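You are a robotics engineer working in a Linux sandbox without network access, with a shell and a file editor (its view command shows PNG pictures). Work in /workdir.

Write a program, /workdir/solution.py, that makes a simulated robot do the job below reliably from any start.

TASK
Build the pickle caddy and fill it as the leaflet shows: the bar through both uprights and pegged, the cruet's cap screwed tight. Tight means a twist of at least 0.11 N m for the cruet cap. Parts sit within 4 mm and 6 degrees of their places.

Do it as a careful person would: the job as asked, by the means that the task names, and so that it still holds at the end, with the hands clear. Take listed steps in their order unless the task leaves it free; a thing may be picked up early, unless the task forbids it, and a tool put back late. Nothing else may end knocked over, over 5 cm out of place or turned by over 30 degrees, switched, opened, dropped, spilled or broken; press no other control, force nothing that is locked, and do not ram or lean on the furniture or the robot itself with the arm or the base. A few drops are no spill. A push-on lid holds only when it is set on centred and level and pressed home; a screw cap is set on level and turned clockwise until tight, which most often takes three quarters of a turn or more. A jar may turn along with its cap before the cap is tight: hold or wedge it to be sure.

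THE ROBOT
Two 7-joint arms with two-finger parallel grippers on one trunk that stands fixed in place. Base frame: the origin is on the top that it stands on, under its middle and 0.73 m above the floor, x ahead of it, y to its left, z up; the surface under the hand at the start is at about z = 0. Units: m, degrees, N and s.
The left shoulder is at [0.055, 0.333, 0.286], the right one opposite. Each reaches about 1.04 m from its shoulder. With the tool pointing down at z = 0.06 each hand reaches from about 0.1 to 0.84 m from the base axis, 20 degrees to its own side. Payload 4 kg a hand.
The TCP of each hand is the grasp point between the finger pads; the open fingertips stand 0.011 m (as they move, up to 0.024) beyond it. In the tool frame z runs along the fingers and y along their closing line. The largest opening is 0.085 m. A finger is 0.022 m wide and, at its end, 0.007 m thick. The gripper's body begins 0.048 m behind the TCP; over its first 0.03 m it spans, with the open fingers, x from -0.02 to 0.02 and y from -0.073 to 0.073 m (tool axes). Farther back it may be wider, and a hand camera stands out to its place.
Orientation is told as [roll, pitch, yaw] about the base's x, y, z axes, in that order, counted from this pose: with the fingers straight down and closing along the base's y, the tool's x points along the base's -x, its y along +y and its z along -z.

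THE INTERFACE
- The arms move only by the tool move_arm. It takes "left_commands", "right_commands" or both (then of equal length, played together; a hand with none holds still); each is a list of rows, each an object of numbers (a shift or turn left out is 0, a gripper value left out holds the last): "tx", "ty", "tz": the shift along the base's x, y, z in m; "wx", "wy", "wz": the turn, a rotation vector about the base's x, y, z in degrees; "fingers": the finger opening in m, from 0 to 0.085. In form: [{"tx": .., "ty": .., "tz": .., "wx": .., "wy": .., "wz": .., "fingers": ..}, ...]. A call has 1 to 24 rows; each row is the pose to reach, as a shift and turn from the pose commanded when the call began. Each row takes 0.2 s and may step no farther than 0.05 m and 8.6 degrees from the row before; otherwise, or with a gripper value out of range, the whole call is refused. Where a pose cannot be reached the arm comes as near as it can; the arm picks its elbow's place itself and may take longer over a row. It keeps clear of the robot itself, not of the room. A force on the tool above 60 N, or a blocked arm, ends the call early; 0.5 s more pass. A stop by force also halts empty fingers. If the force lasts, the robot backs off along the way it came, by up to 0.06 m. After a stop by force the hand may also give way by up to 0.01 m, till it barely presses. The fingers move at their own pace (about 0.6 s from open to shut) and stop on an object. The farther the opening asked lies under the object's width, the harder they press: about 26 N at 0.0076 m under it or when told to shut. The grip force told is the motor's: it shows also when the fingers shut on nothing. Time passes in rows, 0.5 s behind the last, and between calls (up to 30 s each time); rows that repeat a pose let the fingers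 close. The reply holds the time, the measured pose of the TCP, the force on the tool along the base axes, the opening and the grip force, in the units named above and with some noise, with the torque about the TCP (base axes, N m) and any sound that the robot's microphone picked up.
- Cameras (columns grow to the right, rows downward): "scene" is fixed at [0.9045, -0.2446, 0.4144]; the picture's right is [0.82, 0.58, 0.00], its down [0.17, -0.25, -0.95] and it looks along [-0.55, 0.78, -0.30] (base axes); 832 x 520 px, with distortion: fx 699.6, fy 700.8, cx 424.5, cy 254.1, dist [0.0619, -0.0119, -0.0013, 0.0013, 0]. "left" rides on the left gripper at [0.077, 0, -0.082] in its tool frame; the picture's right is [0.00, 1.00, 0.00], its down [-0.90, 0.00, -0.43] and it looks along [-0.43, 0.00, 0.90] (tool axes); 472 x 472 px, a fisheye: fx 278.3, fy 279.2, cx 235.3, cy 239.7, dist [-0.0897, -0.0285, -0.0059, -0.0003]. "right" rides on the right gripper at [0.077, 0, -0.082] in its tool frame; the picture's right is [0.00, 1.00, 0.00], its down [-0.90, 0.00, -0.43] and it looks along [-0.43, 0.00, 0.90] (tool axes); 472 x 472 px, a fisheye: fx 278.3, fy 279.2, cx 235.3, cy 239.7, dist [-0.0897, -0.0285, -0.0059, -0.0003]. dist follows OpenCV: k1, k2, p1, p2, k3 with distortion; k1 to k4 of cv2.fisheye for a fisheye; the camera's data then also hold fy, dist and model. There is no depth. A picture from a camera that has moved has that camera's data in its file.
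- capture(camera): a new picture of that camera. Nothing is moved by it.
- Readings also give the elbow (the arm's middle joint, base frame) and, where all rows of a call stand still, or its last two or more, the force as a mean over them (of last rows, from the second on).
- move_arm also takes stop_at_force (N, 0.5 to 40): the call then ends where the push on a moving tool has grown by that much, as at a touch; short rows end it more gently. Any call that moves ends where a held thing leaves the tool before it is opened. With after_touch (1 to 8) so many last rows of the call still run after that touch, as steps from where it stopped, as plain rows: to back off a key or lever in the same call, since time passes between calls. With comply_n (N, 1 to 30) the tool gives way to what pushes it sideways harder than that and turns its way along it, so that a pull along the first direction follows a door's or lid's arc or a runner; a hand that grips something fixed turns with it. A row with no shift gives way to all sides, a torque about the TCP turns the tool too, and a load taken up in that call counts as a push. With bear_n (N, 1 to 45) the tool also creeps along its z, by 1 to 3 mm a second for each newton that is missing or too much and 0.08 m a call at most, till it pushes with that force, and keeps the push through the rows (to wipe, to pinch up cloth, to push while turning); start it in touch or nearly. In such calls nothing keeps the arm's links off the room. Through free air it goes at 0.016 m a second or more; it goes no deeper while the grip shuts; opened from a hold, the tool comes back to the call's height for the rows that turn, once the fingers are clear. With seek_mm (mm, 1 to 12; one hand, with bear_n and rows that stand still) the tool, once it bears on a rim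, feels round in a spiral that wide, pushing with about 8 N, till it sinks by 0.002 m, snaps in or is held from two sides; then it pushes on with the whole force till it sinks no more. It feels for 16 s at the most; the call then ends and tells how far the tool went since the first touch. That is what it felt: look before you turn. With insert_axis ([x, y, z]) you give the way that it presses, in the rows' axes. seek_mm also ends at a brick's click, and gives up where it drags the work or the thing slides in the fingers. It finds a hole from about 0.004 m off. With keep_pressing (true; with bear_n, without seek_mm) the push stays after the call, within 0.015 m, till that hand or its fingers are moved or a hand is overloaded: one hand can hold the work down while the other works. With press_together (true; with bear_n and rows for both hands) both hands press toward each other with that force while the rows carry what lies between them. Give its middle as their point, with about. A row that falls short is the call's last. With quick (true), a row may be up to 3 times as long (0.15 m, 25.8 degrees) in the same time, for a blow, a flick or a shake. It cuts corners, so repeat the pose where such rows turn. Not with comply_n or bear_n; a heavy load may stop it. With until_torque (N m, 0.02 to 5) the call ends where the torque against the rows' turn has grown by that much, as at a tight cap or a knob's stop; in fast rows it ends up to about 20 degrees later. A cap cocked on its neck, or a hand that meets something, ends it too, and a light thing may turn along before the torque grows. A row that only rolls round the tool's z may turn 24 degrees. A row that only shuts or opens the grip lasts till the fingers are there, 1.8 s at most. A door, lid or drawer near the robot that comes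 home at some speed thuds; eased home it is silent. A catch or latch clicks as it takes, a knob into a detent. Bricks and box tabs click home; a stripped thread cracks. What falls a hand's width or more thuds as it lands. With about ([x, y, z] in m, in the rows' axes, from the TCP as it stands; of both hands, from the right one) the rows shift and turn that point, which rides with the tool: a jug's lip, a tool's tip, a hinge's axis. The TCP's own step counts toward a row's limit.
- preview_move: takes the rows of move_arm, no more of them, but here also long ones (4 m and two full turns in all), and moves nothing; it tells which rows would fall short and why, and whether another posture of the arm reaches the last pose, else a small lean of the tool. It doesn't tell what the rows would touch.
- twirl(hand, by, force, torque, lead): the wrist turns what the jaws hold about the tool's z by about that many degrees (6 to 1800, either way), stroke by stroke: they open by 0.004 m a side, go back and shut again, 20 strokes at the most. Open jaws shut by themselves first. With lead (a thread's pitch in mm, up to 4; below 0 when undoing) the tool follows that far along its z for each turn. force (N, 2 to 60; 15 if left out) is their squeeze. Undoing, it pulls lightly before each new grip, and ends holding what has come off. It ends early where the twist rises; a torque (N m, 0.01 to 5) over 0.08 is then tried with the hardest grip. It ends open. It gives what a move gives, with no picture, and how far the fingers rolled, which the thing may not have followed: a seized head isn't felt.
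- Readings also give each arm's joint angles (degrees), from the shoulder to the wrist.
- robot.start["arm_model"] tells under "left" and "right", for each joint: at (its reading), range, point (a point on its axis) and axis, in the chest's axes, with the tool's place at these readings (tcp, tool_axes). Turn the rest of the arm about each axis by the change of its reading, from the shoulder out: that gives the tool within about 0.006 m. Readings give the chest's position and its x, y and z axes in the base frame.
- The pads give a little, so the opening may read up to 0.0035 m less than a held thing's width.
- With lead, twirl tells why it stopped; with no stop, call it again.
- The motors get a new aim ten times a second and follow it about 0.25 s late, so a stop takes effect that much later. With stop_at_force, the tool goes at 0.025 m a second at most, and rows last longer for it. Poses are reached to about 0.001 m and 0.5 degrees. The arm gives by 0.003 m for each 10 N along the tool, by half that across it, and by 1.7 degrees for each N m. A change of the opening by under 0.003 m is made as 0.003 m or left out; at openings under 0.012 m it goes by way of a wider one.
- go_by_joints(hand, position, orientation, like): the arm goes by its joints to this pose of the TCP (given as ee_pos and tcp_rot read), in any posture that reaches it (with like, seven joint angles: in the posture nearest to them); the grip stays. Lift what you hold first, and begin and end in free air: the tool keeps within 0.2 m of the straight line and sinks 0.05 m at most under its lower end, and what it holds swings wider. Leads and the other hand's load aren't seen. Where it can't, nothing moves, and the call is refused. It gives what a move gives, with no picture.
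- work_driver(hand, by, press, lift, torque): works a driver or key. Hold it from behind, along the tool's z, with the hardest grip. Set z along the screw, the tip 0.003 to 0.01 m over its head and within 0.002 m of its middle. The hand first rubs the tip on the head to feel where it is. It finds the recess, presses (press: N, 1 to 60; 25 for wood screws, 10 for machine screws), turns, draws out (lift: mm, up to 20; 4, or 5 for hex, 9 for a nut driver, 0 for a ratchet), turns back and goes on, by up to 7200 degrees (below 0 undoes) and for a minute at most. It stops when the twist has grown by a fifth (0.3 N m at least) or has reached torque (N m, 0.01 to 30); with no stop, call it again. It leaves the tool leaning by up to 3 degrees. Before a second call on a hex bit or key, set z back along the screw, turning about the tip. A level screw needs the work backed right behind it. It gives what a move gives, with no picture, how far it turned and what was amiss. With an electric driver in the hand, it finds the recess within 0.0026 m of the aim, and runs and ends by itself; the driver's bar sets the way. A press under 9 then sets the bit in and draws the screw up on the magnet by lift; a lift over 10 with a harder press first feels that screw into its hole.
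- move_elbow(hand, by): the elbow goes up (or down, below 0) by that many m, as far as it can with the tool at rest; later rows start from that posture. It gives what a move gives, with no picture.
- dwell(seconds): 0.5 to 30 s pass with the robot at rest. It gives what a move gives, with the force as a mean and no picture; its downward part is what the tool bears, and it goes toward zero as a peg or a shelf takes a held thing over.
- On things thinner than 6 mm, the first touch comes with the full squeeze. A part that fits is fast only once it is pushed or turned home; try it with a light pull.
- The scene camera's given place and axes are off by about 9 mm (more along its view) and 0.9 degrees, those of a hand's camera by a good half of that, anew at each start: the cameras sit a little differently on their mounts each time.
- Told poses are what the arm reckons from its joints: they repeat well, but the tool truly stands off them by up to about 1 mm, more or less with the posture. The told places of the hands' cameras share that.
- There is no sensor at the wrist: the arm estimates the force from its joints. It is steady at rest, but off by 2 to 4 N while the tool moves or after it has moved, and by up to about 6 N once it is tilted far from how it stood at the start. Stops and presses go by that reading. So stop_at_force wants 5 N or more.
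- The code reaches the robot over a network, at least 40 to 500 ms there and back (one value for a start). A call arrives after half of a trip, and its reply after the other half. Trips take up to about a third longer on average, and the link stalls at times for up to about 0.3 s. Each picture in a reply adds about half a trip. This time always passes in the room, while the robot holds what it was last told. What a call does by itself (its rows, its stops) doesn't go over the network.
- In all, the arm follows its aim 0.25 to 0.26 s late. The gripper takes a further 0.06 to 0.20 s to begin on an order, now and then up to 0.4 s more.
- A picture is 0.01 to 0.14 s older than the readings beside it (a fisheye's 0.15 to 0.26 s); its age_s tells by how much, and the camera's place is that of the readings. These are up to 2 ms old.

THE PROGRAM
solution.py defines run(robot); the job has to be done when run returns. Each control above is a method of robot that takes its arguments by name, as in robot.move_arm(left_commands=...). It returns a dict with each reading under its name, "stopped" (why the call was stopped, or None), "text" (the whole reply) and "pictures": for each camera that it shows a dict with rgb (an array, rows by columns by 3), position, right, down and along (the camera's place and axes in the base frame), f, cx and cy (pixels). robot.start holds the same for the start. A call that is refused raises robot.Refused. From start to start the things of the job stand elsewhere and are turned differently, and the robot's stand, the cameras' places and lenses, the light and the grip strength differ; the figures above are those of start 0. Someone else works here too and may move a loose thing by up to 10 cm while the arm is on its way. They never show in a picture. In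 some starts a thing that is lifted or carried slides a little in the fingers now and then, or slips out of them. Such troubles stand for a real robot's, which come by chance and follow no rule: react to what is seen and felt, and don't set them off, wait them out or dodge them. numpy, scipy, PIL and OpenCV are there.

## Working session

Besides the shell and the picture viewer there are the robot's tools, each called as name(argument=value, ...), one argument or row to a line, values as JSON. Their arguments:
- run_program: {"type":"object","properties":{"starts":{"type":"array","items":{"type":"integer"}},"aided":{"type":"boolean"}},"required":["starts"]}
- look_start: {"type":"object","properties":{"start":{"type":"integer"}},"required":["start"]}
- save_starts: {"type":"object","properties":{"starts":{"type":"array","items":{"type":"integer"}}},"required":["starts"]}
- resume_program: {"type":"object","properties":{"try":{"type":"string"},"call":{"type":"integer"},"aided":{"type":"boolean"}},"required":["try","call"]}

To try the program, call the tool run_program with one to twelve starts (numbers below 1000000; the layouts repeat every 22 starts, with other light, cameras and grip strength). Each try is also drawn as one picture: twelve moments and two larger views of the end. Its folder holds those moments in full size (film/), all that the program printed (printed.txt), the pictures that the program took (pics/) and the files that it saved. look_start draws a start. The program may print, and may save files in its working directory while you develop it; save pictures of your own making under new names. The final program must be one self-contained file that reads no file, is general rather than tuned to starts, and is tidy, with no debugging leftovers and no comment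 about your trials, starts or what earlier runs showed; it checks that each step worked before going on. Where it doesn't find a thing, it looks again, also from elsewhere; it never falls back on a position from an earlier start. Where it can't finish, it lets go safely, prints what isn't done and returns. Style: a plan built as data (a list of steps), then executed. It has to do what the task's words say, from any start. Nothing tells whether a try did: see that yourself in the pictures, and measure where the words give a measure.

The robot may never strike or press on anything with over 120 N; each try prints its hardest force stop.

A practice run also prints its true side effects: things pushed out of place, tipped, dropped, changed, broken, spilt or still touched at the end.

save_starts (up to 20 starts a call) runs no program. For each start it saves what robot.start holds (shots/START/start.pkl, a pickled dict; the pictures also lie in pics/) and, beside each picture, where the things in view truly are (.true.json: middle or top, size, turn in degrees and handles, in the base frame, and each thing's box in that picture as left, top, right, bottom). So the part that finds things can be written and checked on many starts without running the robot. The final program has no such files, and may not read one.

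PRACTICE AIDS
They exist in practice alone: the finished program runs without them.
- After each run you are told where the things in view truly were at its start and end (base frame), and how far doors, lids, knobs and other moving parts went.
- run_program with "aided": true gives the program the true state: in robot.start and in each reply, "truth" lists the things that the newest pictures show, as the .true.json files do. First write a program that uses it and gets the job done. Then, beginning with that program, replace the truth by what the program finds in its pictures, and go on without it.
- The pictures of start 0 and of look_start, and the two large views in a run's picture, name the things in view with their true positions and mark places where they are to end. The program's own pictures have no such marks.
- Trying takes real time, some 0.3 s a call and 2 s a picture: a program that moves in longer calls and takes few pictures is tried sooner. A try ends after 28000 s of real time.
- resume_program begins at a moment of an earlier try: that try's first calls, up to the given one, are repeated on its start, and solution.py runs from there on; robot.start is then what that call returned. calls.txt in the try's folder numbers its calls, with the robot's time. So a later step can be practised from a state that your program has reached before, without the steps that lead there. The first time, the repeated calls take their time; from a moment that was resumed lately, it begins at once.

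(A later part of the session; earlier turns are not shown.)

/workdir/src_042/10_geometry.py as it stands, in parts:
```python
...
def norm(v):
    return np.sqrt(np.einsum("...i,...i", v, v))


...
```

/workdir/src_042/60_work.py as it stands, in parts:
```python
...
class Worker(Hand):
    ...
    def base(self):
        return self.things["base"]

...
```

run_program(
  starts=[120,121,122,123,124,125,126,127,128,129,130,131],
)

```text
start 120: the program ran to its end; ended at 1060 s after 623 calls; force stops 0; side effects: none; picture: runs/042_start120/film.png
truly, at the start (base frame, m): caddy base middle [0.391, 0.643, 0.024], turned 91.0 degrees; white pickle crock middle [0.538, 0.443, 0.035], turned 120.0 degrees; blue pickle crock middle [0.535, 0.678, 0.034], turned 76.0 degrees; soy cruet middle [0.453, 0.298, 0.049], turned 4.0 degrees; chilli shaker middle [0.396, 1.072, 0.017], turned -1.0 degrees; caddy upright middle [0.446, 0.445, 0.085], turned 91.0 degrees; locking peg middle [0.478, 0.355, 0.038], turned 91.0 degrees; caddy upright middle [0.436, 0.844, 0.085], turned 91.0 degrees; locking peg middle [0.464, 0.935, 0.038], turned 91.0 degrees; carrying bar middle [0.261, 0.64, 0.02], turned 91.0 degrees; white crock lid middle [0.293, 0.356, 0.025], turned 91.0 degrees; blue crock lid middle [0.178, 0.914, 0.013], turned -39.0 degrees; cruet cap middle [0.253, 0.46, 0.026], turned 91.0 degrees; pickle caddy leaflet middle [0.095, 0.65, 0.133], turned 90.0 degrees; teal t-shirt middle [0.328, -0.09, 0.022], its own corners (two of the hem, then the upper outer ends) [[0.379, -0.067, 0.003], [0.324, -0.096, 0.002], [0.296, -0.028, 0.001], [0.372, -0.205, 0.002]], the middle of its top edge [0.283, -0.125, 0.002], 22% lying open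; black board middle [0.371, 0.643, 0.015], turned 91.0 degrees
truly, at the end (base frame, m): caddy base middle [0.391, 0.644, 0.024], turned 91.0 degrees; white pickle crock middle [0.427, 0.608, 0.044], turned 174.0 degrees; blue pickle crock middle [0.425, 0.682, 0.044], turned 123.0 degrees; soy cruet middle [0.355, 0.607, 0.055], turned -48.0 degrees; chilli shaker middle [0.355, 0.68, 0.058], turned 132.0 degrees; caddy upright middle [0.393, 0.555, 0.091], turned 91.0 degrees; locking peg middle [0.392, 0.546, 0.154], turned 91.0 degrees; caddy upright middle [0.389, 0.734, 0.091], turned 91.0 degrees; locking peg middle [0.389, 0.744, 0.154], turned 91.0 degrees; carrying bar middle [0.391, 0.645, 0.142], turned 91.0 degrees; white crock lid middle [0.427, 0.608, 0.077], turned 140.0 degrees; blue crock lid middle [0.426, 0.681, 0.077], turned -51.0 degrees; cruet cap middle [0.355, 0.607, 0.094], turned 11.0 degrees; black board middle [0.371, 0.643, 0.015], turned 91.0 degrees; teal t-shirt middle [0.328, -0.09, 0.022], its own corners (two of the hem, then the upper outer ends) [[0.379, -0.067, 0.003], [0.324, -0.096, 0.002], [0.296, -0.028, 0.001], [0.372, -0.205, 0.002]], the middle of its top edge [0.283, -0.125, 0.002], 22% lying open; folded yellow t-shirt middle [0.385, -0.395, 0.031], turned 91.0 degrees
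the caddy is built and filled

start 121: the program ran to its end; ended at 1041 s after 713 calls; force stops 0; side effects: none; picture: runs/042_start121/film.png
truly, at the start (base frame, m): caddy base middle [0.341, 0.6, 0.024], turned 91.0 degrees; white pickle crock middle [0.491, 0.632, 0.033], turned 32.0 degrees; blue pickle crock middle [0.298, 0.772, 0.038], turned -29.0 degrees; soy cruet middle [0.455, 0.216, 0.037], turned -67.0 degrees; chilli shaker middle [0.358, 0.904, 0.052], turned -159.0 degrees; caddy upright middle [0.395, 0.401, 0.085], turned 91.0 degrees; locking peg middle [0.427, 0.312, 0.038], turned 91.0 degrees; caddy upright middle [0.386, 0.801, 0.085], turned 91.0 degrees; locking peg middle [0.414, 0.892, 0.038], turned 91.0 degrees; carrying bar middle [0.211, 0.598, 0.02], turned 91.0 degrees; white crock lid middle [0.303, 0.233, 0.023], turned -4.0 degrees; blue crock lid middle [0.215, 0.787, 0.025], turned 173.0 degrees; cruet cap middle [0.164, 0.355, 0.021], turned 170.0 degrees; pickle caddy leaflet middle [0.045, 0.6, 0.133], turned 90.0 degrees; folded yellow t-shirt middle [0.335, -0.445, 0.031], turned 91.0 degrees; folded yellow t-shirt middle [0.325, -0.449, 0.01], turned 89.0 degrees
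truly, at the end (base frame, m): caddy base middle [0.34, 0.651, 0.024], turned 88.0 degrees; white pickle crock middle [0.374, 0.614, 0.044], turned 45.0 degrees; blue pickle crock middle [0.377, 0.686, 0.044], turned -30.0 degrees; soy cruet middle [0.302, 0.616, 0.055], turned 156.0 degrees; chilli shaker middle [0.306, 0.688, 0.058], turned 179.0 degrees; caddy upright middle [0.337, 0.563, 0.091], turned 88.0 degrees; locking peg middle [0.337, 0.552, 0.154], turned 88.0 degrees; caddy upright middle [0.342, 0.739, 0.091], turned 88.0 degrees; locking peg middle [0.343, 0.749, 0.154], turned 88.0 degrees; carrying bar middle [0.34, 0.651, 0.142], turned 88.0 degrees; white crock lid middle [0.374, 0.614, 0.077], turned 78.0 degrees; blue crock lid middle [0.376, 0.686, 0.077], turned 154.0 degrees; cruet cap middle [0.302, 0.616, 0.094], turned -50.0 degrees; black board middle [0.321, 0.6, 0.015], turned 91.0 degrees; teal t-shirt middle [0.278, -0.14, 0.022], its own corners (two of the hem, then the upper outer ends) [[0.329, -0.117, 0.003], [0.274, -0.146, 0.002], [0.246, -0.078, 0.001], [0.322, -0.255, 0.002]], the middle of its top edge [0.233, -0.175, 0.002], 22% lying open; folded yellow t-shirt middle [0.335, -0.445, 0.031], turned 91.0 degrees
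bar: the bar does not go into the first window
the caddy is built and filled

start 122: the program ran to its end; ended at 1046 s after 617 calls; force stops 0; side effects: none; picture: runs/042_start122/film.png
truly, at the start (base frame, m): caddy base middle [0.452, 0.703, 0.024], turned -104.0 degrees; white pickle crock middle [0.348, 0.51, 0.038], turned 108.0 degrees; blue pickle crock middle [0.302, 0.821, 0.038], turned -84.0 degrees; soy cruet middle [0.483, 0.213, 0.023], turned 1.0 degrees; chilli shaker middle [0.215, 0.999, 0.052], turned 119.0 degrees; caddy upright middle [0.43, 0.451, 0.085], turned 90.0 degrees; locking peg middle [0.46, 0.361, 0.038], turned 90.0 degrees; caddy upright middle [0.428, 0.851, 0.085], turned 90.0 degrees; locking peg middle [0.458, 0.941, 0.038], turned 90.0 degrees; carrying bar middle [0.249, 0.65, 0.02], turned 90.0 degrees; white crock lid middle [0.324, 0.356, 0.025], turned 0.0 degrees; blue crock lid middle [0.201, 0.926, 0.023], turned 174.0 degrees; cruet cap middle [0.153, 0.344, 0.012], turned -27.0 degrees; pickle caddy leaflet middle [0.095, 0.65, 0.133], turned 90.0 degrees; teal t-shirt middle [0.328, -0.09, 0.022], its own corners (two of the hem, then the upper outer ends) [[0.379, -0.067, 0.003], [0.324, -0.096, 0.002], [0.296, -0.028, 0.001], [0.372, -0.205, 0.002]], the middle of its top edge [0.283, -0.125, 0.002], 22% lying open; black board middle [0.359, 0.651, 0.015], turned 90.0 degrees
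truly, at the end (base frame, m): caddy base middle [0.453, 0.704, 0.024], turned -104.0 degrees; white pickle crock middle [0.428, 0.747, 0.044], turned 114.0 degrees; blue pickle crock middle [0.411, 0.678, 0.044], turned -71.0 degrees; soy cruet middle [0.497, 0.729, 0.055], turned -21.0 degrees; chilli shaker middle [0.48, 0.661, 0.058], turned 86.0 degrees; caddy upright middle [0.432, 0.618, 0.091], turned 76.0 degrees; locking peg middle [0.431, 0.608, 0.154], turned 76.0 degrees; caddy upright middle [0.475, 0.79, 0.091], turned 76.0 degrees; locking peg middle [0.478, 0.8, 0.154], turned 76.0 degrees; carrying bar middle [0.454, 0.704, 0.142], turned 76.0 degrees; white crock lid middle [0.428, 0.748, 0.077], turned 14.0 degrees; blue crock lid middle [0.411, 0.679, 0.077], turned 156.0 degrees; cruet cap middle [0.497, 0.729, 0.094], turned -155.0 degrees; black board middle [0.359, 0.651, 0.015], turned 90.0 degrees; teal t-shirt middle [0.328, -0.09, 0.022], its own corners (two of the hem, then the upper outer ends) [[0.379, -0.067, 0.003], [0.324, -0.096, 0.002], [0.296, -0.028, 0.001], [0.372, -0.205, 0.002]], the middle of its top edge [0.283, -0.125, 0.002], 22% lying open; folded yellow t-shirt middle [0.385, -0.395, 0.031], turned 91.0 degrees
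white lid: the white lid is no longer where it was
the caddy is built and filled

start 123: the program ran to its end; ended at 811 s after 582 calls; force stops 0; side effects: none; picture: runs/042_start123/film.png
truly, at the start (base frame, m): caddy base middle [0.405, 0.593, 0.024], turned -75.0 degrees; white pickle crock middle [0.469, 0.256, 0.038], turned 148.0 degrees; blue pickle crock middle [0.335, 0.935, 0.038], turned 64.0 degrees; soy cruet middle [0.248, 0.32, 0.049], turned -123.0 degrees; chilli shaker middle [0.456, 0.762, 0.052], turned -112.0 degrees; caddy upright middle [0.39, 0.4, 0.085], turned 90.0 degrees; locking peg middle [0.42, 0.31, 0.038], turned 90.0 degrees; caddy upright middle [0.39, 0.8, 0.085], turned 90.0 degrees; locking peg middle [0.42, 0.89, 0.038], turned 90.0 degrees; carrying bar middle [0.21, 0.6, 0.02], turned 90.0 degrees; white crock lid middle [0.301, 0.223, 0.02], turned -168.0 degrees; blue crock lid middle [0.136, 0.86, 0.013], turned 10.0 degrees; cruet cap middle [0.172, 0.646, 0.026], turned -93.0 degrees; folded yellow t-shirt middle [0.335, -0.445, 0.031], turned 91.0 degrees; pickle caddy leaflet middle [0.041, 0.601, 0.133], turned 91.0 degrees; folded yellow t-shirt middle [0.325, -0.449, 0.01], turned 89.0 degrees
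truly, at the end (base frame, m): caddy base middle [0.406, 0.594, 0.024], turned -75.0 degrees; white pickle crock middle [0.364, 0.62, 0.044], turned -113.0 degrees; blue pickle crock middle [0.382, 0.55, 0.044], turned 66.0 degrees; soy cruet middle [0.432, 0.637, 0.055], turned 113.0 degrees; chilli shaker middle [0.451, 0.569, 0.058], turned -130.0 degrees; caddy upright middle [0.429, 0.508, 0.091], turned 105.0 degrees; locking peg middle [0.431, 0.499, 0.154], turned 105.0 degrees; caddy upright middle [0.384, 0.68, 0.091], turned 105.0 degrees; locking peg middle [0.381, 0.69, 0.154], turned 104.0 degrees; carrying bar middle [0.406, 0.594, 0.142], turned 105.0 degrees; white crock lid middle [0.363, 0.62, 0.077], turned -81.0 degrees; blue crock lid middle [0.383, 0.55, 0.077], turned -34.0 degrees; cruet cap middle [0.432, 0.637, 0.094], turned 116.0 degrees; black board middle [0.32, 0.6, 0.015], turned 90.0 degrees; teal t-shirt middle [0.278, -0.14, 0.022], its own corners (two of the hem, then the upper outer ends) [[0.329, -0.117, 0.003], [0.274, -0.146, 0.002], [0.246, -0.078, 0.001], [0.322, -0.255, 0.002]], the middle of its top edge [0.233, -0.175, 0.002], 22% lying open; folded yellow t-shirt middle [0.335, -0.445, 0.031], turned 91.0 degrees
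blue crock: the blue crock is no longer where it was
the caddy is built and filled

start 124: the program ran to its end; ended at 1138 s after 624 calls; force stops 0; side effects: none; picture: runs/042_start124/film.png
truly, at the start (base frame, m): caddy base middle [0.417, 0.687, 0.024], turned 7.0 degrees; white pickle crock middle [0.363, 0.462, 0.038], turned 167.0 degrees; blue pickle crock middle [0.3, 1.023, 0.034], turned -39.0 degrees; soy cruet middle [0.319, 0.215, 0.023], turned -2.0 degrees; chilli shaker middle [0.321, 0.93, 0.052], turned 4.0 degrees; caddy upright middle [0.448, 0.447, 0.085], turned 90.0 degrees; locking peg middle [0.478, 0.357, 0.038], turned 90.0 degrees; caddy upright middle [0.447, 0.847, 0.085], turned 90.0 degrees; locking peg middle [0.477, 0.937, 0.038], turned 90.0 degrees; carrying bar middle [0.268, 0.647, 0.02], turned 90.0 degrees; white crock lid middle [0.267, 0.36, 0.025], turned -107.0 degrees; blue crock lid middle [0.193, 0.917, 0.013], turned -22.0 degrees; cruet cap middle [0.182, 0.408, 0.014], turned -82.0 degrees; black board middle [0.378, 0.647, 0.015], turned 90.0 degrees; teal t-shirt middle [0.328, -0.09, 0.022], its own corners (two of the hem, then the upper outer ends) [[0.379, -0.067, 0.003], [0.324, -0.096, 0.002], [0.296, -0.028, 0.001], [0.372, -0.205, 0.002]], the middle of its top edge [0.283, -0.125, 0.002], 22% lying open; pickle caddy leaflet middle [0.095, 0.65, 0.133], turned 90.0 degrees
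truly, at the end (base frame, m): caddy base middle [0.418, 0.689, 0.024], turned 7.0 degrees; white pickle crock middle [0.386, 0.65, 0.044], turned 159.0 degrees; blue pickle crock middle [0.457, 0.659, 0.044], turned -114.0 degrees; soy cruet middle [0.377, 0.721, 0.055], turned -105.0 degrees; chilli shaker middle [0.45, 0.73, 0.058], turned -35.0 degrees; caddy upright middle [0.33, 0.679, 0.091], turned 7.0 degrees; locking peg middle [0.32, 0.678, 0.154], turned -173.0 degrees; caddy upright middle [0.506, 0.7, 0.091], turned 7.0 degrees; locking peg middle [0.516, 0.702, 0.154], turned 8.0 degrees; carrying bar middle [0.418, 0.69, 0.142], turned -173.0 degrees; white crock lid middle [0.386, 0.65, 0.077], turned -90.0 degrees; blue crock lid middle [0.458, 0.658, 0.077], turned -40.0 degrees; cruet cap middle [0.377, 0.721, 0.094], turned -133.0 degrees; black board middle [0.378, 0.647, 0.015], turned 90.0 degrees; teal t-shirt middle [0.328, -0.09, 0.022], its own corners (two of the hem, then the upper outer ends) [[0.379, -0.067, 0.003], [0.324, -0.096, 0.002], [0.296, -0.028, 0.001], [0.372, -0.205, 0.002]], the middle of its top edge [0.283, -0.125, 0.002], 22% lying open; folded yellow t-shirt middle [0.385, -0.395, 0.031], turned 91.0 degrees
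the caddy is built and filled

start 125: the program ran to its end; ended at 1094 s after 659 calls; force stops 0; side effects: none; picture: runs/042_start125/film.png
truly, at the start (base frame, m): caddy base middle [0.39, 0.65, 0.024], turned 90.0 degrees; white pickle crock middle [0.367, 0.423, 0.038], turned 12.0 degrees; blue pickle crock middle [0.541, 0.632, 0.033], turned -60.0 degrees; soy cruet middle [0.392, 0.228, 0.023], turned -177.0 degrees; chilli shaker middle [0.349, 0.834, 0.052], turned 118.0 degrees; caddy upright middle [0.44, 0.45, 0.085], turned 90.0 degrees; locking peg middle [0.47, 0.36, 0.038], turned 90.0 degrees; caddy upright middle [0.44, 0.85, 0.085], turned 90.0 degrees; locking peg middle [0.47, 0.94, 0.038], turned 90.0 degrees; carrying bar middle [0.242, 0.671, 0.02], turned 93.0 degrees; white crock lid middle [0.489, 0.268, 0.019], turned 11.0 degrees; blue crock lid middle [0.244, 0.97, 0.025], turned -38.0 degrees; cruet cap middle [0.206, 0.353, 0.02], turned 71.0 degrees; pickle caddy leaflet middle [0.102, 0.646, 0.133], turned 90.0 degrees; teal t-shirt middle [0.328, -0.09, 0.022], its own corners (two of the hem, then the upper outer ends) [[0.379, -0.067, 0.003], [0.324, -0.096, 0.002], [0.296, -0.028, 0.001], [0.372, -0.205, 0.002]], the middle of its top edge [0.283, -0.125, 0.002], 22% lying open; black board middle [0.37, 0.65, 0.015], turned 90.0 degrees
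truly, at the end (base frame, m): caddy base middle [0.389, 0.651, 0.024], turned 90.0 degrees; white pickle crock middle [0.425, 0.616, 0.044], turned 19.0 degrees; blue pickle crock middle [0.425, 0.687, 0.044], turned 5.0 degrees; soy cruet middle [0.352, 0.615, 0.055], turned -74.0 degrees; chilli shaker middle [0.355, 0.688, 0.058], turned 103.0 degrees; caddy upright middle [0.389, 0.562, 0.091], turned 90.0 degrees; locking peg middle [0.39, 0.552, 0.154], turned 90.0 degrees; caddy upright middle [0.39, 0.74, 0.091], turned 90.0 degrees; locking peg middle [0.389, 0.75, 0.154], turned 90.0 degrees; carrying bar middle [0.389, 0.651, 0.142], turned 90.0 degrees; white crock lid middle [0.424, 0.617, 0.077], turned 68.0 degrees; blue crock lid middle [0.424, 0.687, 0.077], turned -66.0 degrees; cruet cap middle [0.352, 0.615, 0.094], turned -20.0 degrees; black board middle [0.37, 0.65, 0.015], turned 90.0 degrees; teal t-shirt middle [0.328, -0.09, 0.022], its own corners (two of the hem, then the upper outer ends) [[0.379, -0.067, 0.003], [0.324, -0.096, 0.002], [0.296, -0.028, 0.001], [0.372, -0.205, 0.002]], the middle of its top edge [0.283, -0.125, 0.002], 22% lying open; folded yellow t-shirt middle [0.385, -0.395, 0.031], turned 91.0 degrees
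the caddy is built and filled

start 126: the program ran to its end; ended at 1066 s after 604 calls; force stops 0; side effects: none; picture: runs/042_start126/film.png
truly, at the start (base frame, m): caddy base middle [0.391, 0.623, 0.024], turned 179.0 degrees; white pickle crock middle [0.363, 0.445, 0.038], turned 163.0 degrees; blue pickle crock middle [0.332, 0.833, 0.038], turned 89.0 degrees; soy cruet middle [0.497, 0.297, 0.049], turned -131.0 degrees; chilli shaker middle [0.462, 0.89, 0.052], turned -164.0 degrees; caddy upright middle [0.438, 0.445, 0.085], turned 89.0 degrees; locking peg middle [0.466, 0.354, 0.038], turned 89.0 degrees; caddy upright middle [0.447, 0.845, 0.085], turned 89.0 degrees; locking peg middle [0.479, 0.934, 0.038], turned 89.0 degrees; carrying bar middle [0.263, 0.649, 0.02], turned 89.0 degrees; white crock lid middle [0.402, 0.337, 0.025], turned 171.0 degrees; blue crock lid middle [0.236, 0.947, 0.025], turned -39.0 degrees; cruet cap middle [0.219, 0.377, 0.026], turned 110.0 degrees; pickle caddy leaflet middle [0.097, 0.628, 0.133], turned 91.0 degrees; teal t-shirt middle [0.328, -0.09, 0.022], its own corners (two of the hem, then the upper outer ends) [[0.379, -0.067, 0.003], [0.324, -0.096, 0.002], [0.296, -0.028, 0.001], [0.372, -0.205, 0.002]], the middle of its top edge [0.283, -0.125, 0.002], 22% lying open; black board middle [0.373, 0.647, 0.015], turned 89.0 degrees
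truly, at the end (base frame, m): caddy base middle [0.395, 0.623, 0.024], turned 178.0 degrees; white pickle crock middle [0.432, 0.657, 0.044], turned 161.0 degrees; blue pickle crock middle [0.36, 0.658, 0.044], turned 65.0 degrees; soy cruet middle [0.43, 0.586, 0.055], turned 112.0 degrees; chilli shaker middle [0.358, 0.588, 0.058], turned 151.0 degrees; caddy upright middle [0.483, 0.62, 0.091], turned -2.0 degrees; locking peg middle [0.492, 0.62, 0.154], turned 178.0 degrees; caddy upright middle [0.306, 0.625, 0.091], turned -2.0 degrees; locking peg middle [0.295, 0.625, 0.154], turned -2.0 degrees; carrying bar middle [0.393, 0.623, 0.142], turned 178.0 degrees; white crock lid middle [0.433, 0.657, 0.077], turned -163.0 degrees; blue crock lid middle [0.359, 0.658, 0.077], turned -45.0 degrees; cruet cap middle [0.43, 0.586, 0.094], turned -19.0 degrees; black board middle [0.373, 0.647, 0.015], turned 89.0 degrees; teal t-shirt middle [0.328, -0.09, 0.022], its own corners (two of the hem, then the upper outer ends) [[0.379, -0.067, 0.003], [0.324, -0.096, 0.002], [0.296, -0.028, 0.001], [0.372, -0.205, 0.002]], the middle of its top edge [0.283, -0.125, 0.002], 22% lying open; folded yellow t-shirt middle [0.385, -0.395, 0.031], turned 91.0 degrees
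the caddy is built and filled

start 127: the program ran to its end; ended at 1024 s after 660 calls; force stops 0; side effects: none; picture: runs/042_start127/film.png
truly, at the start (base frame, m): caddy base middle [0.421, 0.609, 0.024], turned -111.0 degrees; white pickle crock middle [0.543, 0.427, 0.032], turned -115.0 degrees; blue pickle crock middle [0.512, 0.855, 0.038], turned 3.0 degrees; soy cruet middle [0.464, 0.233, 0.023], turned 0.0 degrees; chilli shaker middle [0.305, 0.872, 0.052], turned -175.0 degrees; caddy upright middle [0.44, 0.45, 0.085], turned 90.0 degrees; locking peg middle [0.47, 0.36, 0.038], turned 90.0 degrees; caddy upright middle [0.44, 0.85, 0.085], turned 90.0 degrees; locking peg middle [0.47, 0.94, 0.038], turned 90.0 degrees; carrying bar middle [0.26, 0.65, 0.02], turned 90.0 degrees; white crock lid middle [0.336, 0.268, 0.019], turned -175.0 degrees; blue crock lid middle [0.195, 0.935, 0.016], turned 143.0 degrees; cruet cap middle [0.178, 0.366, 0.014], turned -30.0 degrees; teal t-shirt middle [0.328, -0.09, 0.022], its own corners (two of the hem, then the upper outer ends) [[0.379, -0.067, 0.003], [0.324, -0.096, 0.002], [0.296, -0.028, 0.001], [0.372, -0.205, 0.002]], the middle of its top edge [0.283, -0.125, 0.002], 22% lying open; black board middle [0.37, 0.65, 0.015], turned 90.0 degrees; pickle caddy leaflet middle [0.094, 0.66, 0.133], turned 91.0 degrees
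truly, at the end (base frame, m): caddy base middle [0.423, 0.611, 0.024], turned -111.0 degrees; white pickle crock middle [0.404, 0.658, 0.044], turned -67.0 degrees; blue pickle crock middle [0.378, 0.59, 0.044], turned -79.0 degrees; soy cruet middle [0.47, 0.631, 0.055], turned -90.0 degrees; chilli shaker middle [0.445, 0.565, 0.058], turned 144.0 degrees; caddy upright middle [0.392, 0.528, 0.091], turned 69.0 degrees; locking peg middle [0.389, 0.519, 0.154], turned 69.0 degrees; caddy upright middle [0.455, 0.694, 0.091], turned 69.0 degrees; locking peg middle [0.459, 0.704, 0.154], turned 70.0 degrees; carrying bar middle [0.424, 0.612, 0.142], turned 69.0 degrees; white crock lid middle [0.403, 0.658, 0.077], turned -95.0 degrees; blue crock lid middle [0.378, 0.59, 0.077], turned 116.0 degrees; cruet cap middle [0.47, 0.631, 0.094], turned -161.0 degrees; black board middle [0.37, 0.65, 0.015], turned 90.0 degrees; teal t-shirt middle [0.328, -0.09, 0.022], its own corners (two of the hem, then the upper outer ends) [[0.379, -0.067, 0.003], [0.324, -0.096, 0.002], [0.296, -0.028, 0.001], [0.372, -0.205, 0.002]], the middle of its top edge [0.283, -0.125, 0.002], 22% lying open; folded yellow t-shirt middle [0.385, -0.395, 0.031], turned 91.0 degrees
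the caddy is built and filled

start 128: the program ran to its end; ended at 834 s after 589 calls; force stops 0; side effects: none; picture: runs/042_start128/film.png
truly, at the start (base frame, m): caddy base middle [0.408, 0.648, 0.024], turned 94.0 degrees; white pickle crock middle [0.277, 0.479, 0.038], turned 89.0 degrees; blue pickle crock middle [0.27, 0.886, 0.038], turned -127.0 degrees; soy cruet middle [0.244, 0.377, 0.049], turned -3.0 degrees; chilli shaker middle [0.261, 0.811, 0.052], turned 0.0 degrees; caddy upright middle [0.392, 0.462, 0.085], turned 89.0 degrees; locking peg middle [0.42, 0.372, 0.038], turned 89.0 degrees; caddy upright middle [0.398, 0.862, 0.085], turned 89.0 degrees; locking peg middle [0.43, 0.952, 0.038], turned 89.0 degrees; carrying bar middle [0.215, 0.665, 0.02], turned 89.0 degrees; white crock lid middle [0.353, 0.285, 0.02], turned -45.0 degrees; blue crock lid middle [0.195, 0.973, 0.025], turned -178.0 degrees; cruet cap middle [0.155, 0.358, 0.02], turned -38.0 degrees; pickle caddy leaflet middle [0.05, 0.698, 0.133], turned 89.0 degrees; teal t-shirt middle [0.278, -0.09, 0.022], its own corners (two of the hem, then the upper outer ends) [[0.329, -0.067, 0.003], [0.274, -0.096, 0.002], [0.246, -0.028, 0.001], [0.322, -0.205, 0.002]], the middle of its top edge [0.233, -0.125, 0.002], 22% lying open; black board middle [0.325, 0.663, 0.015], turned 89.0 degrees
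truly, at the end (base frame, m): caddy base middle [0.407, 0.649, 0.024], turned 94.0 degrees; white pickle crock middle [0.444, 0.615, 0.044], turned 83.0 degrees; blue pickle crock middle [0.44, 0.688, 0.044], turned -119.0 degrees; soy cruet middle [0.374, 0.611, 0.055], turned -59.0 degrees; chilli shaker middle [0.368, 0.683, 0.058], turned -17.0 degrees; caddy upright middle [0.413, 0.56, 0.091], turned 94.0 degrees; locking peg middle [0.414, 0.55, 0.154], turned 94.0 degrees; caddy upright middle [0.401, 0.737, 0.091], turned 94.0 degrees; locking peg middle [0.4, 0.747, 0.154], turned 94.0 degrees; carrying bar middle [0.407, 0.648, 0.142], turned 94.0 degrees; white crock lid middle [0.445, 0.615, 0.077], turned 8.0 degrees; blue crock lid middle [0.439, 0.688, 0.077], turned 177.0 degrees; cruet cap middle [0.374, 0.611, 0.094], turned 131.0 degrees; black board middle [0.325, 0.663, 0.015], turned 89.0 degrees; folded yellow t-shirt middle [0.335, -0.395, 0.031], turned 91.0 degrees; teal t-shirt middle [0.278, -0.09, 0.022], its own corners (two of the hem, then the upper outer ends) [[0.329, -0.067, 0.003], [0.274, -0.096, 0.002], [0.246, -0.028, 0.001], [0.322, -0.205, 0.002]], the middle of its top edge [0.233, -0.125, 0.002], 22% lying open
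white lid: the white lid slipped out of the fingers
the caddy is built and filled

start 129: the program ran to its end; ended at 1024 s after 670 calls; force stops 0; side effects: none; picture: runs/042_start129/film.png
truly, at the start (base frame, m): caddy base middle [0.405, 0.65, 0.024], turned 90.0 degrees; white pickle crock middle [0.529, 0.615, 0.038], turned -20.0 degrees; blue pickle crock middle [0.346, 1.032, 0.032], turned 69.0 degrees; soy cruet middle [0.418, 0.22, 0.023], turned 174.0 degrees; chilli shaker middle [0.379, 0.908, 0.052], turned -45.0 degrees; caddy upright middle [0.454, 0.449, 0.085], turned 90.0 degrees; locking peg middle [0.483, 0.359, 0.038], turned 90.0 degrees; caddy upright middle [0.457, 0.849, 0.085], turned 90.0 degrees; locking peg middle [0.487, 0.939, 0.038], turned 90.0 degrees; carrying bar middle [0.257, 0.602, 0.02], turned -100.0 degrees; white crock lid middle [0.344, 0.33, 0.025], turned -32.0 degrees; blue crock lid middle [0.254, 0.942, 0.025], turned 164.0 degrees; cruet cap middle [0.235, 0.339, 0.026], turned 94.0 degrees; pickle caddy leaflet middle [0.092, 0.622, 0.133], turned 91.0 degrees; teal t-shirt middle [0.328, -0.09, 0.022], its own corners (two of the hem, then the upper outer ends) [[0.379, -0.067, 0.003], [0.324, -0.096, 0.002], [0.296, -0.028, 0.001], [0.372, -0.205, 0.002]], the middle of its top edge [0.283, -0.125, 0.002], 22% lying open; black board middle [0.385, 0.65, 0.015], turned 90.0 degrees
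truly, at the end (base frame, m): caddy base middle [0.405, 0.651, 0.024], turned 89.0 degrees; white pickle crock middle [0.44, 0.615, 0.044], turned -5.0 degrees; blue pickle crock middle [0.44, 0.688, 0.044], turned 72.0 degrees; soy cruet middle [0.368, 0.614, 0.055], turned 133.0 degrees; chilli shaker middle [0.37, 0.687, 0.058], turned -51.0 degrees; caddy upright middle [0.404, 0.562, 0.091], turned 90.0 degrees; locking peg middle [0.404, 0.551, 0.154], turned 90.0 degrees; caddy upright middle [0.406, 0.739, 0.091], turned 90.0 degrees; locking peg middle [0.406, 0.749, 0.154], turned 90.0 degrees; carrying bar middle [0.405, 0.65, 0.142], turned -90.0 degrees; white crock lid middle [0.44, 0.614, 0.077], turned 6.0 degrees; blue crock lid middle [0.44, 0.687, 0.077], turned 163.0 degrees; cruet cap middle [0.368, 0.614, 0.094], turned -53.0 degrees; black board middle [0.385, 0.65, 0.015], turned 90.0 degrees; teal t-shirt middle [0.328, -0.09, 0.022], its own corners (two of the hem, then the upper outer ends) [[0.379, -0.067, 0.003], [0.324, -0.096, 0.002], [0.296, -0.028, 0.001], [0.372, -0.205, 0.002]], the middle of its top edge [0.283, -0.125, 0.002], 22% lying open; folded yellow t-shirt middle [0.385, -0.395, 0.031], turned 91.0 degrees
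the caddy is built and filled

start 130: the program ran to its end; ended at 943 s after 629 calls; force stops 0; side effects: none; picture: runs/042_start130/film.png
truly, at the start (base frame, m): caddy base middle [0.39, 0.65, 0.024], turned 90.0 degrees; white pickle crock middle [0.515, 0.585, 0.038], turned -105.0 degrees; blue pickle crock middle [0.452, 1.022, 0.035], turned -66.0 degrees; soy cruet middle [0.36, 0.328, 0.049], turned -22.0 degrees; chilli shaker middle [0.42, 0.899, 0.052], turned -35.0 degrees; caddy upright middle [0.44, 0.45, 0.085], turned 90.0 degrees; locking peg middle [0.47, 0.36, 0.038], turned 90.0 degrees; caddy upright middle [0.44, 0.85, 0.085], turned 90.0 degrees; locking peg middle [0.47, 0.94, 0.038], turned 90.0 degrees; carrying bar middle [0.266, 0.605, 0.02], turned -86.0 degrees; white crock lid middle [0.495, 0.273, 0.02], turned 0.0 degrees; blue crock lid middle [0.226, 0.939, 0.025], turned 133.0 degrees; cruet cap middle [0.178, 0.372, 0.014], turned 101.0 degrees; pickle caddy leaflet middle [0.089, 0.632, 0.133], turned 92.0 degrees; teal t-shirt middle [0.328, -0.09, 0.022], its own corners (two of the hem, then the upper outer ends) [[0.379, -0.067, 0.003], [0.324, -0.096, 0.002], [0.296, -0.028, 0.001], [0.372, -0.205, 0.002]], the middle of its top edge [0.283, -0.125, 0.002], 22% lying open; black board middle [0.37, 0.65, 0.015], turned 90.0 degrees
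truly, at the end (base frame, m): caddy base middle [0.389, 0.651, 0.024], turned 90.0 degrees; white pickle crock middle [0.424, 0.615, 0.044], turned -108.0 degrees; blue pickle crock middle [0.424, 0.687, 0.044], turned -81.0 degrees; soy cruet middle [0.352, 0.615, 0.055], turned 66.0 degrees; chilli shaker middle [0.354, 0.687, 0.058], turned -55.0 degrees; caddy upright middle [0.388, 0.562, 0.091], turned 90.0 degrees; locking peg middle [0.388, 0.552, 0.154], turned 90.0 degrees; caddy upright middle [0.389, 0.74, 0.091], turned 90.0 degrees; locking peg middle [0.39, 0.75, 0.154], turned 89.0 degrees; carrying bar middle [0.389, 0.651, 0.142], turned -91.0 degrees; white crock lid middle [0.424, 0.615, 0.077], turned 58.0 degrees; blue crock lid middle [0.424, 0.687, 0.077], turned 124.0 degrees; cruet cap middle [0.352, 0.615, 0.094], turned 161.0 degrees; black board middle [0.37, 0.65, 0.015], turned 90.0 degrees; teal t-shirt middle [0.328, -0.09, 0.022], its own corners (two of the hem, then the upper outer ends) [[0.379, -0.067, 0.003], [0.324, -0.096, 0.002], [0.296, -0.028, 0.001], [0.372, -0.205, 0.002]], the middle of its top edge [0.283, -0.125, 0.002], 22% lying open; folded yellow t-shirt middle [0.385, -0.395, 0.031], turned 91.0 degrees
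the caddy is built and filled

start 131: the program ran to its end; ended at 916 s after 622 calls; force stops 0; side effects: none; picture: runs/042_start131/film.png
truly, at the start (base frame, m): caddy base middle [0.39, 0.55, 0.024], turned 90.0 degrees; white pickle crock middle [0.347, 0.347, 0.038], turned 28.0 degrees; blue pickle crock middle [0.541, 0.803, 0.033], turned 151.0 degrees; soy cruet middle [0.474, 0.167, 0.037], turned -154.0 degrees; chilli shaker middle [0.512, 0.894, 0.052], turned -69.0 degrees; caddy upright middle [0.44, 0.35, 0.085], turned 90.0 degrees; locking peg middle [0.47, 0.26, 0.038], turned 90.0 degrees; caddy upright middle [0.44, 0.75, 0.085], turned 90.0 degrees; locking peg middle [0.47, 0.84, 0.038], turned 90.0 degrees; carrying bar middle [0.26, 0.55, 0.02], turned 90.0 degrees; white crock lid middle [0.378, 0.244, 0.025], turned -59.0 degrees; blue crock lid middle [0.288, 0.779, 0.025], turned 32.0 degrees; cruet cap middle [0.225, 0.281, 0.026], turned -48.0 degrees; black board middle [0.37, 0.55, 0.015], turned 90.0 degrees; teal t-shirt middle [0.328, -0.19, 0.022], its own corners (two of the hem, then the upper outer ends) [[0.379, -0.167, 0.003], [0.324, -0.196, 0.002], [0.296, -0.128, 0.001], [0.372, -0.305, 0.002]], the middle of its top edge [0.283, -0.225, 0.002], 22% lying open; pickle caddy leaflet middle [0.091, 0.643, 0.133], turned 88.0 degrees
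truly, at the end (base frame, m): caddy base middle [0.389, 0.55, 0.024], turned 90.0 degrees; white pickle crock middle [0.425, 0.515, 0.044], turned 32.0 degrees; blue pickle crock middle [0.425, 0.587, 0.044], turned 161.0 degrees; soy cruet middle [0.352, 0.515, 0.055], turned -24.0 degrees; chilli shaker middle [0.355, 0.587, 0.058], turned -84.0 degrees; caddy upright middle [0.389, 0.462, 0.091], turned 89.0 degrees; locking peg middle [0.389, 0.453, 0.154], turned 90.0 degrees; caddy upright middle [0.39, 0.64, 0.091], turned 90.0 degrees; locking peg middle [0.389, 0.65, 0.154], turned 89.0 degrees; carrying bar middle [0.389, 0.551, 0.142], turned 90.0 degrees; white crock lid middle [0.425, 0.515, 0.077], turned -12.0 degrees; blue crock lid middle [0.424, 0.587, 0.077], turned 29.0 degrees; cruet cap middle [0.352, 0.515, 0.094], turned 104.0 degrees; black board middle [0.37, 0.55, 0.015], turned 90.0 degrees; teal t-shirt middle [0.328, -0.19, 0.022], its own corners (two of the hem, then the upper outer ends) [[0.379, -0.167, 0.003], [0.324, -0.196, 0.002], [0.296, -0.128, 0.001], [0.372, -0.305, 0.002]], the middle of its top edge [0.283, -0.225, 0.002], 22% lying open; pickle caddy leaflet middle [0.091, 0.643, 0.133], turned 88.0 degrees
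the caddy is built and filled
```

```bash
cd /workdir; ls runs/042_start121 | head; ls runs/042_start121/pics | wc -l; cat runs/042_start121/printed.txt; cat > dev/t61.py <<'E'
import numpy as np
# base(x,y,yaw); white, blue, cruet, shaker, up, peg, up, peg, bar, wlid, blid, cap : x,y,z(,yaw)
D={
120:[(391,644,91),(427,608,44),(425,682,44),(355,607,55),(355,680,58),(393,555,91,91),(392,546,154,91),(389,734,91,91),(389,744,154,91),(391,645,142,91),(427,608,77),(426,681,77),(355,607,94)],
121:[(340,651,88),(374,614,44),(377,686,44),(302,616,55),(306,688,58),(337,563,91,88),(337,552,154,88),(342,739,91,88),(343,749,154,88),(340,651,142,88),(374,614,77),(376,686,77),(302,616,94)],
122:[(453,704,-104),(428,747,44),(411,678,44),(497,729,55),(480,661,58),(432,618,91,76),(431,608,154,76),(475,790,91,76),(478,800,154,76),(454,704,142,76),(428,748,77),(411,679,77),(497,729,94)],
123:[(406,594,-75),(364,620,44),(382,550,44),(432,637,55),(451,569,58),(429,508,91,105),(431,499,154,105),(384,680,91,105),(381,690,154,104),(406,594,142,105),(363,620,77),(383,550,77),(432,637,94)],
124:[(418,689,7),(386,650,44),(457,659,44),(377,721,55),(450,730,58),(330,679,91,7),(320,678,154,-173),(506,700,91,7),(516,702,154,8),(418,690,142,-173),(386,650,77),(458,658,77),(377,721,94)],
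125:[(389,651,90),(425,616,44),(425,687,44),(352,615,55),(355,688,58),(389,562,91,90),(390,552,154,90),(390,740,91,90),(389,750,154,90),(389,651,142,90),(424,617,77),(424,687,77),(352,615,94)],
126:[(395,623,178),(432,657,44),(360,658,44),(430,586,55),(358,588,58),(483,620,91,-2),(492,620,154,178),(306,625,91,-2),(295,625,154,-2),(393,623,142,178),(433,657,77),(359,658,77),(430,586,94)],
127:[(423,611,-111),(404,658,44),(378,590,44),(470,631,55),(445,565,58),(392,528,91,69),(389,519,154,69),(455,694,91,69),(459,704,154,70),(424,612,142,69),(403,658,77),(378,590,77),(470,631,94)],
128:[(407,649,94),(444,615,44),(440,688,44),(374,611,55),(368,683,58),(413,560,91,94),(414,550,154,94),(401,737,91,94),(400,747,154,94),(407,648,142,94),(445,615,77),(439,688,77),(374,611,94)],
129:[(405,651,89),(440,615,44),(440,688,44),(368,614,55),(370,687,58),(404,562,91,90),(404,551,154,90),(406,739,91,90),(406,749,154,90),(405,650,142,-90),(440,614,77),(440,687,77),(368,614,94)],
130:[(389,651,90),(424,615,44),(424,687,44),(352,615,55),(354,687,58),(388,562,91,90),(388,552,154,90),(389,740,91,90),(390,750,154,89),(389,651,142,-91),(424,615,77),(424,687,77),(352,615,94)],
131:[(389,550,90),(425,515,44),(425,587,44),(352,515,55),(355,587,58),(389,462,91,89),(389,453,154,90),(390,640,91,90),(389,650,154,89),(389,551,142,90),(425,515,77),(424,587,77),(352,515,94)]}
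N='white blue cruet shaker up peg up peg bar wlid blid cap'.split()
P=[(-36,-35,44),(36,-35,44),(-36,36,55),(36,36,58),(88,0,91),(100,0,154),(88,0,91),(100,0,154),(0,0,142),(-36,-35,77),(36,-35,77),(-36,36,94)]
for s,d in D.items():
    bx,by,a=d[0]; c,sn=np.cos(np.radians(a)),np.sin(np.radians(a)); out=[];ang=[]
    for n,p,t in zip(N,P,d[1:]):
        x,y=t[0]-bx,t[1]-by; u,v=c*x+sn*y,-sn*x+c*y
        if n in('up','peg'): u=abs(u)
        out.append((np.linalg.norm(np.subtract((u,v,t[2]),p)),n))
        if len(t)>3: ang.append(abs((t[3]-a+90)%180-90))
    print(s,'worst %.1f mm (%s)'%max(out),'worst yaw',max(ang))
E
python3 dev/t61.py
```

```text
calls.txt
film
film.png
pics
printed.txt
solution.py
294
bar: the bar does not go into the first window
the caddy is built and filled
120 worst 2.1 mm (peg) worst yaw 0
121 worst 2.0 mm (peg) worst yaw 0
122 worst 2.4 mm (peg) worst yaw 0
123 worst 1.8 mm (peg) worst yaw 1
124 worst 1.7 mm (peg) worst yaw 1
125 worst 2.2 mm (shaker) worst yaw 0
126 worst 3.0 mm (peg) worst yaw 0
127 worst 2.3 mm (peg) worst yaw 1
128 worst 1.8 mm (peg) worst yaw 0
129 worst 2.1 mm (peg) worst yaw 1
130 worst 1.4 mm (up) worst yaw 1
131 worst 3.0 mm (peg) worst yaw 1
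```

View /workdir/runs/042_start121/film.png

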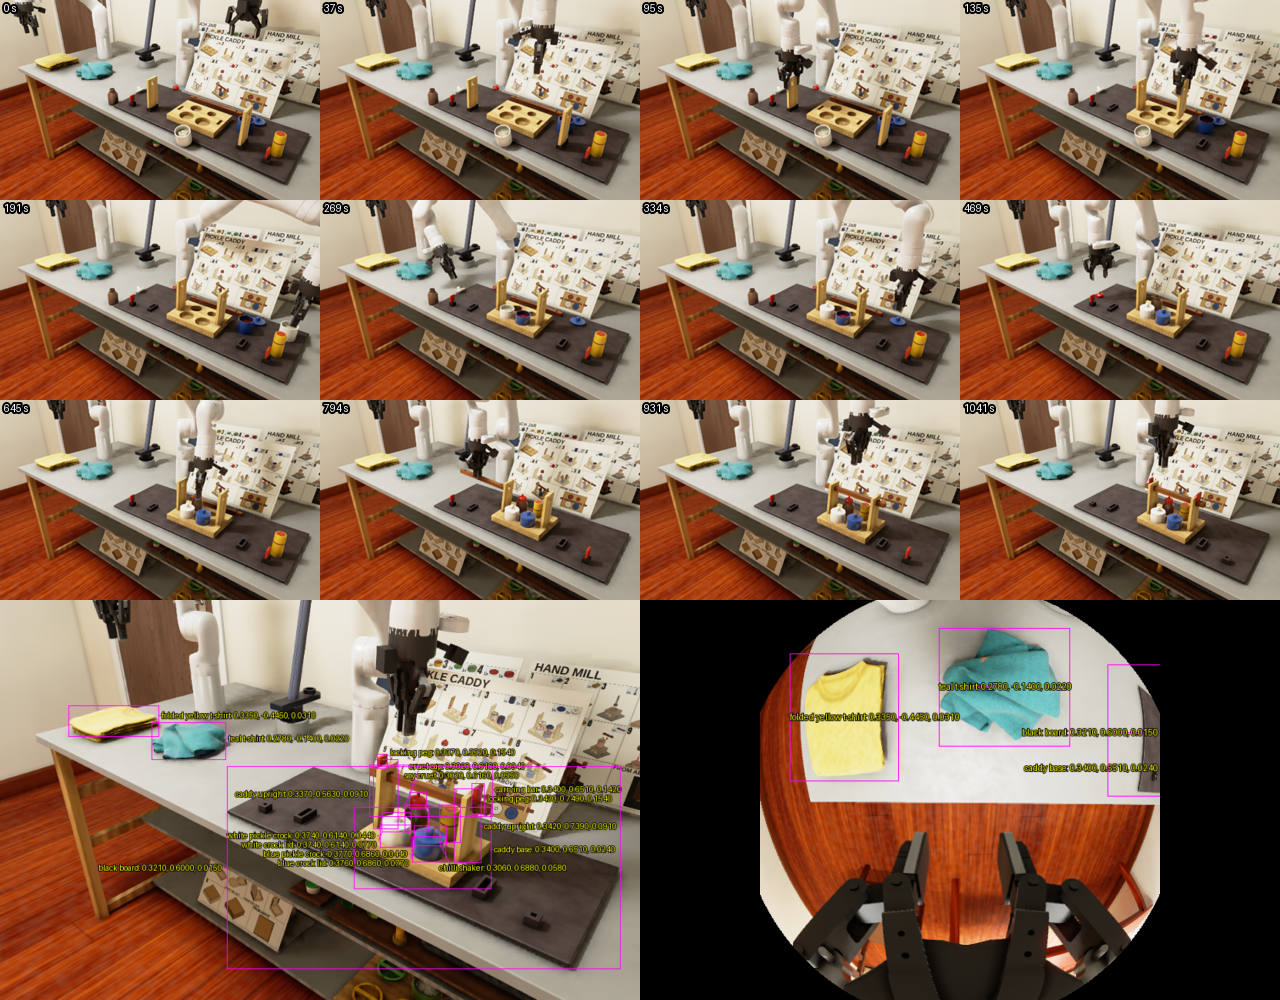

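```bash
cd /workdir; awk '{ if ($0 ~ /./) print }' runs/042_start121/calls.txt | sed -n '1,3p'; grep -n "" runs/042_start121/calls.txt | sed -n '500,600p' | cut -c1-150; ls runs/042_start121/pics | sed -n '200,230p' | tr '\n' ' '
```

```text
1 1.6 s move_arm
2 2.4 s move_arm
3 4.6 s move_arm
500:500 761.9 s dwell
501:501 762.0 s capture
502:502 763.5 s move_arm
503:503 764.7 s dwell
504:504 764.8 s capture
505:505 765.7 s move_arm
506:506 766.5 s move_arm
507:507 768.8 s move_arm
508:508 769.9 s dwell
509:509 770.0 s capture
510:510 771.5 s move_arm
511:511 772.6 s dwell
512:512 772.8 s capture
513:513 773.7 s move_arm
514:514 774.5 s move_arm
515:515 777.2 s move_arm
516:516 778.3 s dwell
517:517 778.4 s capture
518:518 780.7 s move_arm
519:519 781.8 s dwell
520:520 781.9 s capture
521:521 782.9 s move_arm
522:522 783.7 s move_arm
523:523 786.0 s move_arm
524:524 787.1 s dwell
525:525 787.3 s capture
526:526 788.8 s move_arm
527:527 789.9 s dwell
528:528 790.0 s capture
529:529 790.9 s move_arm
530:530 791.8 s move_arm
531:531 794.4 s move_arm
532:532 795.5 s dwell
533:533 795.6 s capture
534:534 797.9 s move_arm
535:535 799.0 s dwell
536:536 799.1 s capture
537:537 800.0 s move_arm
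538:538 800.9 s move_arm
539:539 803.5 s move_arm
540:540 804.6 s dwell
541:541 804.7 s capture
542:542 807.0 s move_arm
543:543 808.1 s dwell
544:544 808.2 s capture
545:545 809.2 s move_arm
546:546 810.2 s move_arm
547:547 812.6 s move_arm
548:548 813.7 s dwell
549:549 813.8 s capture
550:550 815.4 s move_arm
551:551 816.5 s dwell
552:552 816.6 s capture
553:553 817.5 s move_arm
554:554 818.4 s move_arm
555:555 821.0 s move_arm
556:556 822.2 s dwell
557:557 822.3 s capture
558:558 824.6 s move_arm
559:559 825.7 s dwell
560:560 825.8 s capture
561:561 827.0 s move_arm
562:562 827.8 s move_arm
563:563 830.5 s move_arm
564:564 831.6 s dwell
565:565 831.7 s capture
566:566 834.0 s move_arm
567:567 835.4 s move_arm
568:568 838.9 s move_arm
569:569 840.0 s dwell
570:570 840.1 s capture
571:571 841.1 s move_arm
572:572 843.9 s move_arm
573:573 844.9 s move_arm
574:574 846.4 s move_arm
575:575 847.9 s move_arm
576:576 849.0 s dwell
577:577 849.2 s capture
578:578 852.7 s move_arm
579:579 853.8 s dwell
580:580 853.9 s capture
581:581 858.1 s move_arm
582:582 859.2 s dwell
583:583 859.3 s capture
584:584 860.3 s move_arm
585:585 862.5 s move_arm
586:586 863.8 s move_arm
587:587 865.2 s move_arm
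588:588 869.5 s move_arm
589:589 870.6 s dwell
590:590 870.7 s capture
591:591 872.3 s move_arm
592:592 873.4 s dwell
593:593 873.5 s capture
594:594 874.4 s move_arm
595:595 875.2 s move_arm
596:596 877.8 s move_arm
597:597 878.9 s dwell
598:598 879.1 s capture
599:599 884.4 s move_arm
600:600 885.5 s dwell
566_left.png 569_left.json 569_left.png 574_left.json 574_left.png 577_left.json 577_left.png 583_left.json 583_left.png 586_left.json 586_left.png 591_left.json 591_left.png 594_left.json 594_left.png 599_left.json 599_left.png 602_left.json 602_left.png 607_left.json 607_left.png 610_left.json 610_left.png 615_left.json 615_left.png 621_left.json 621_left.png 628_left.json 628_left.png 631_left.json 631_left.png 
```

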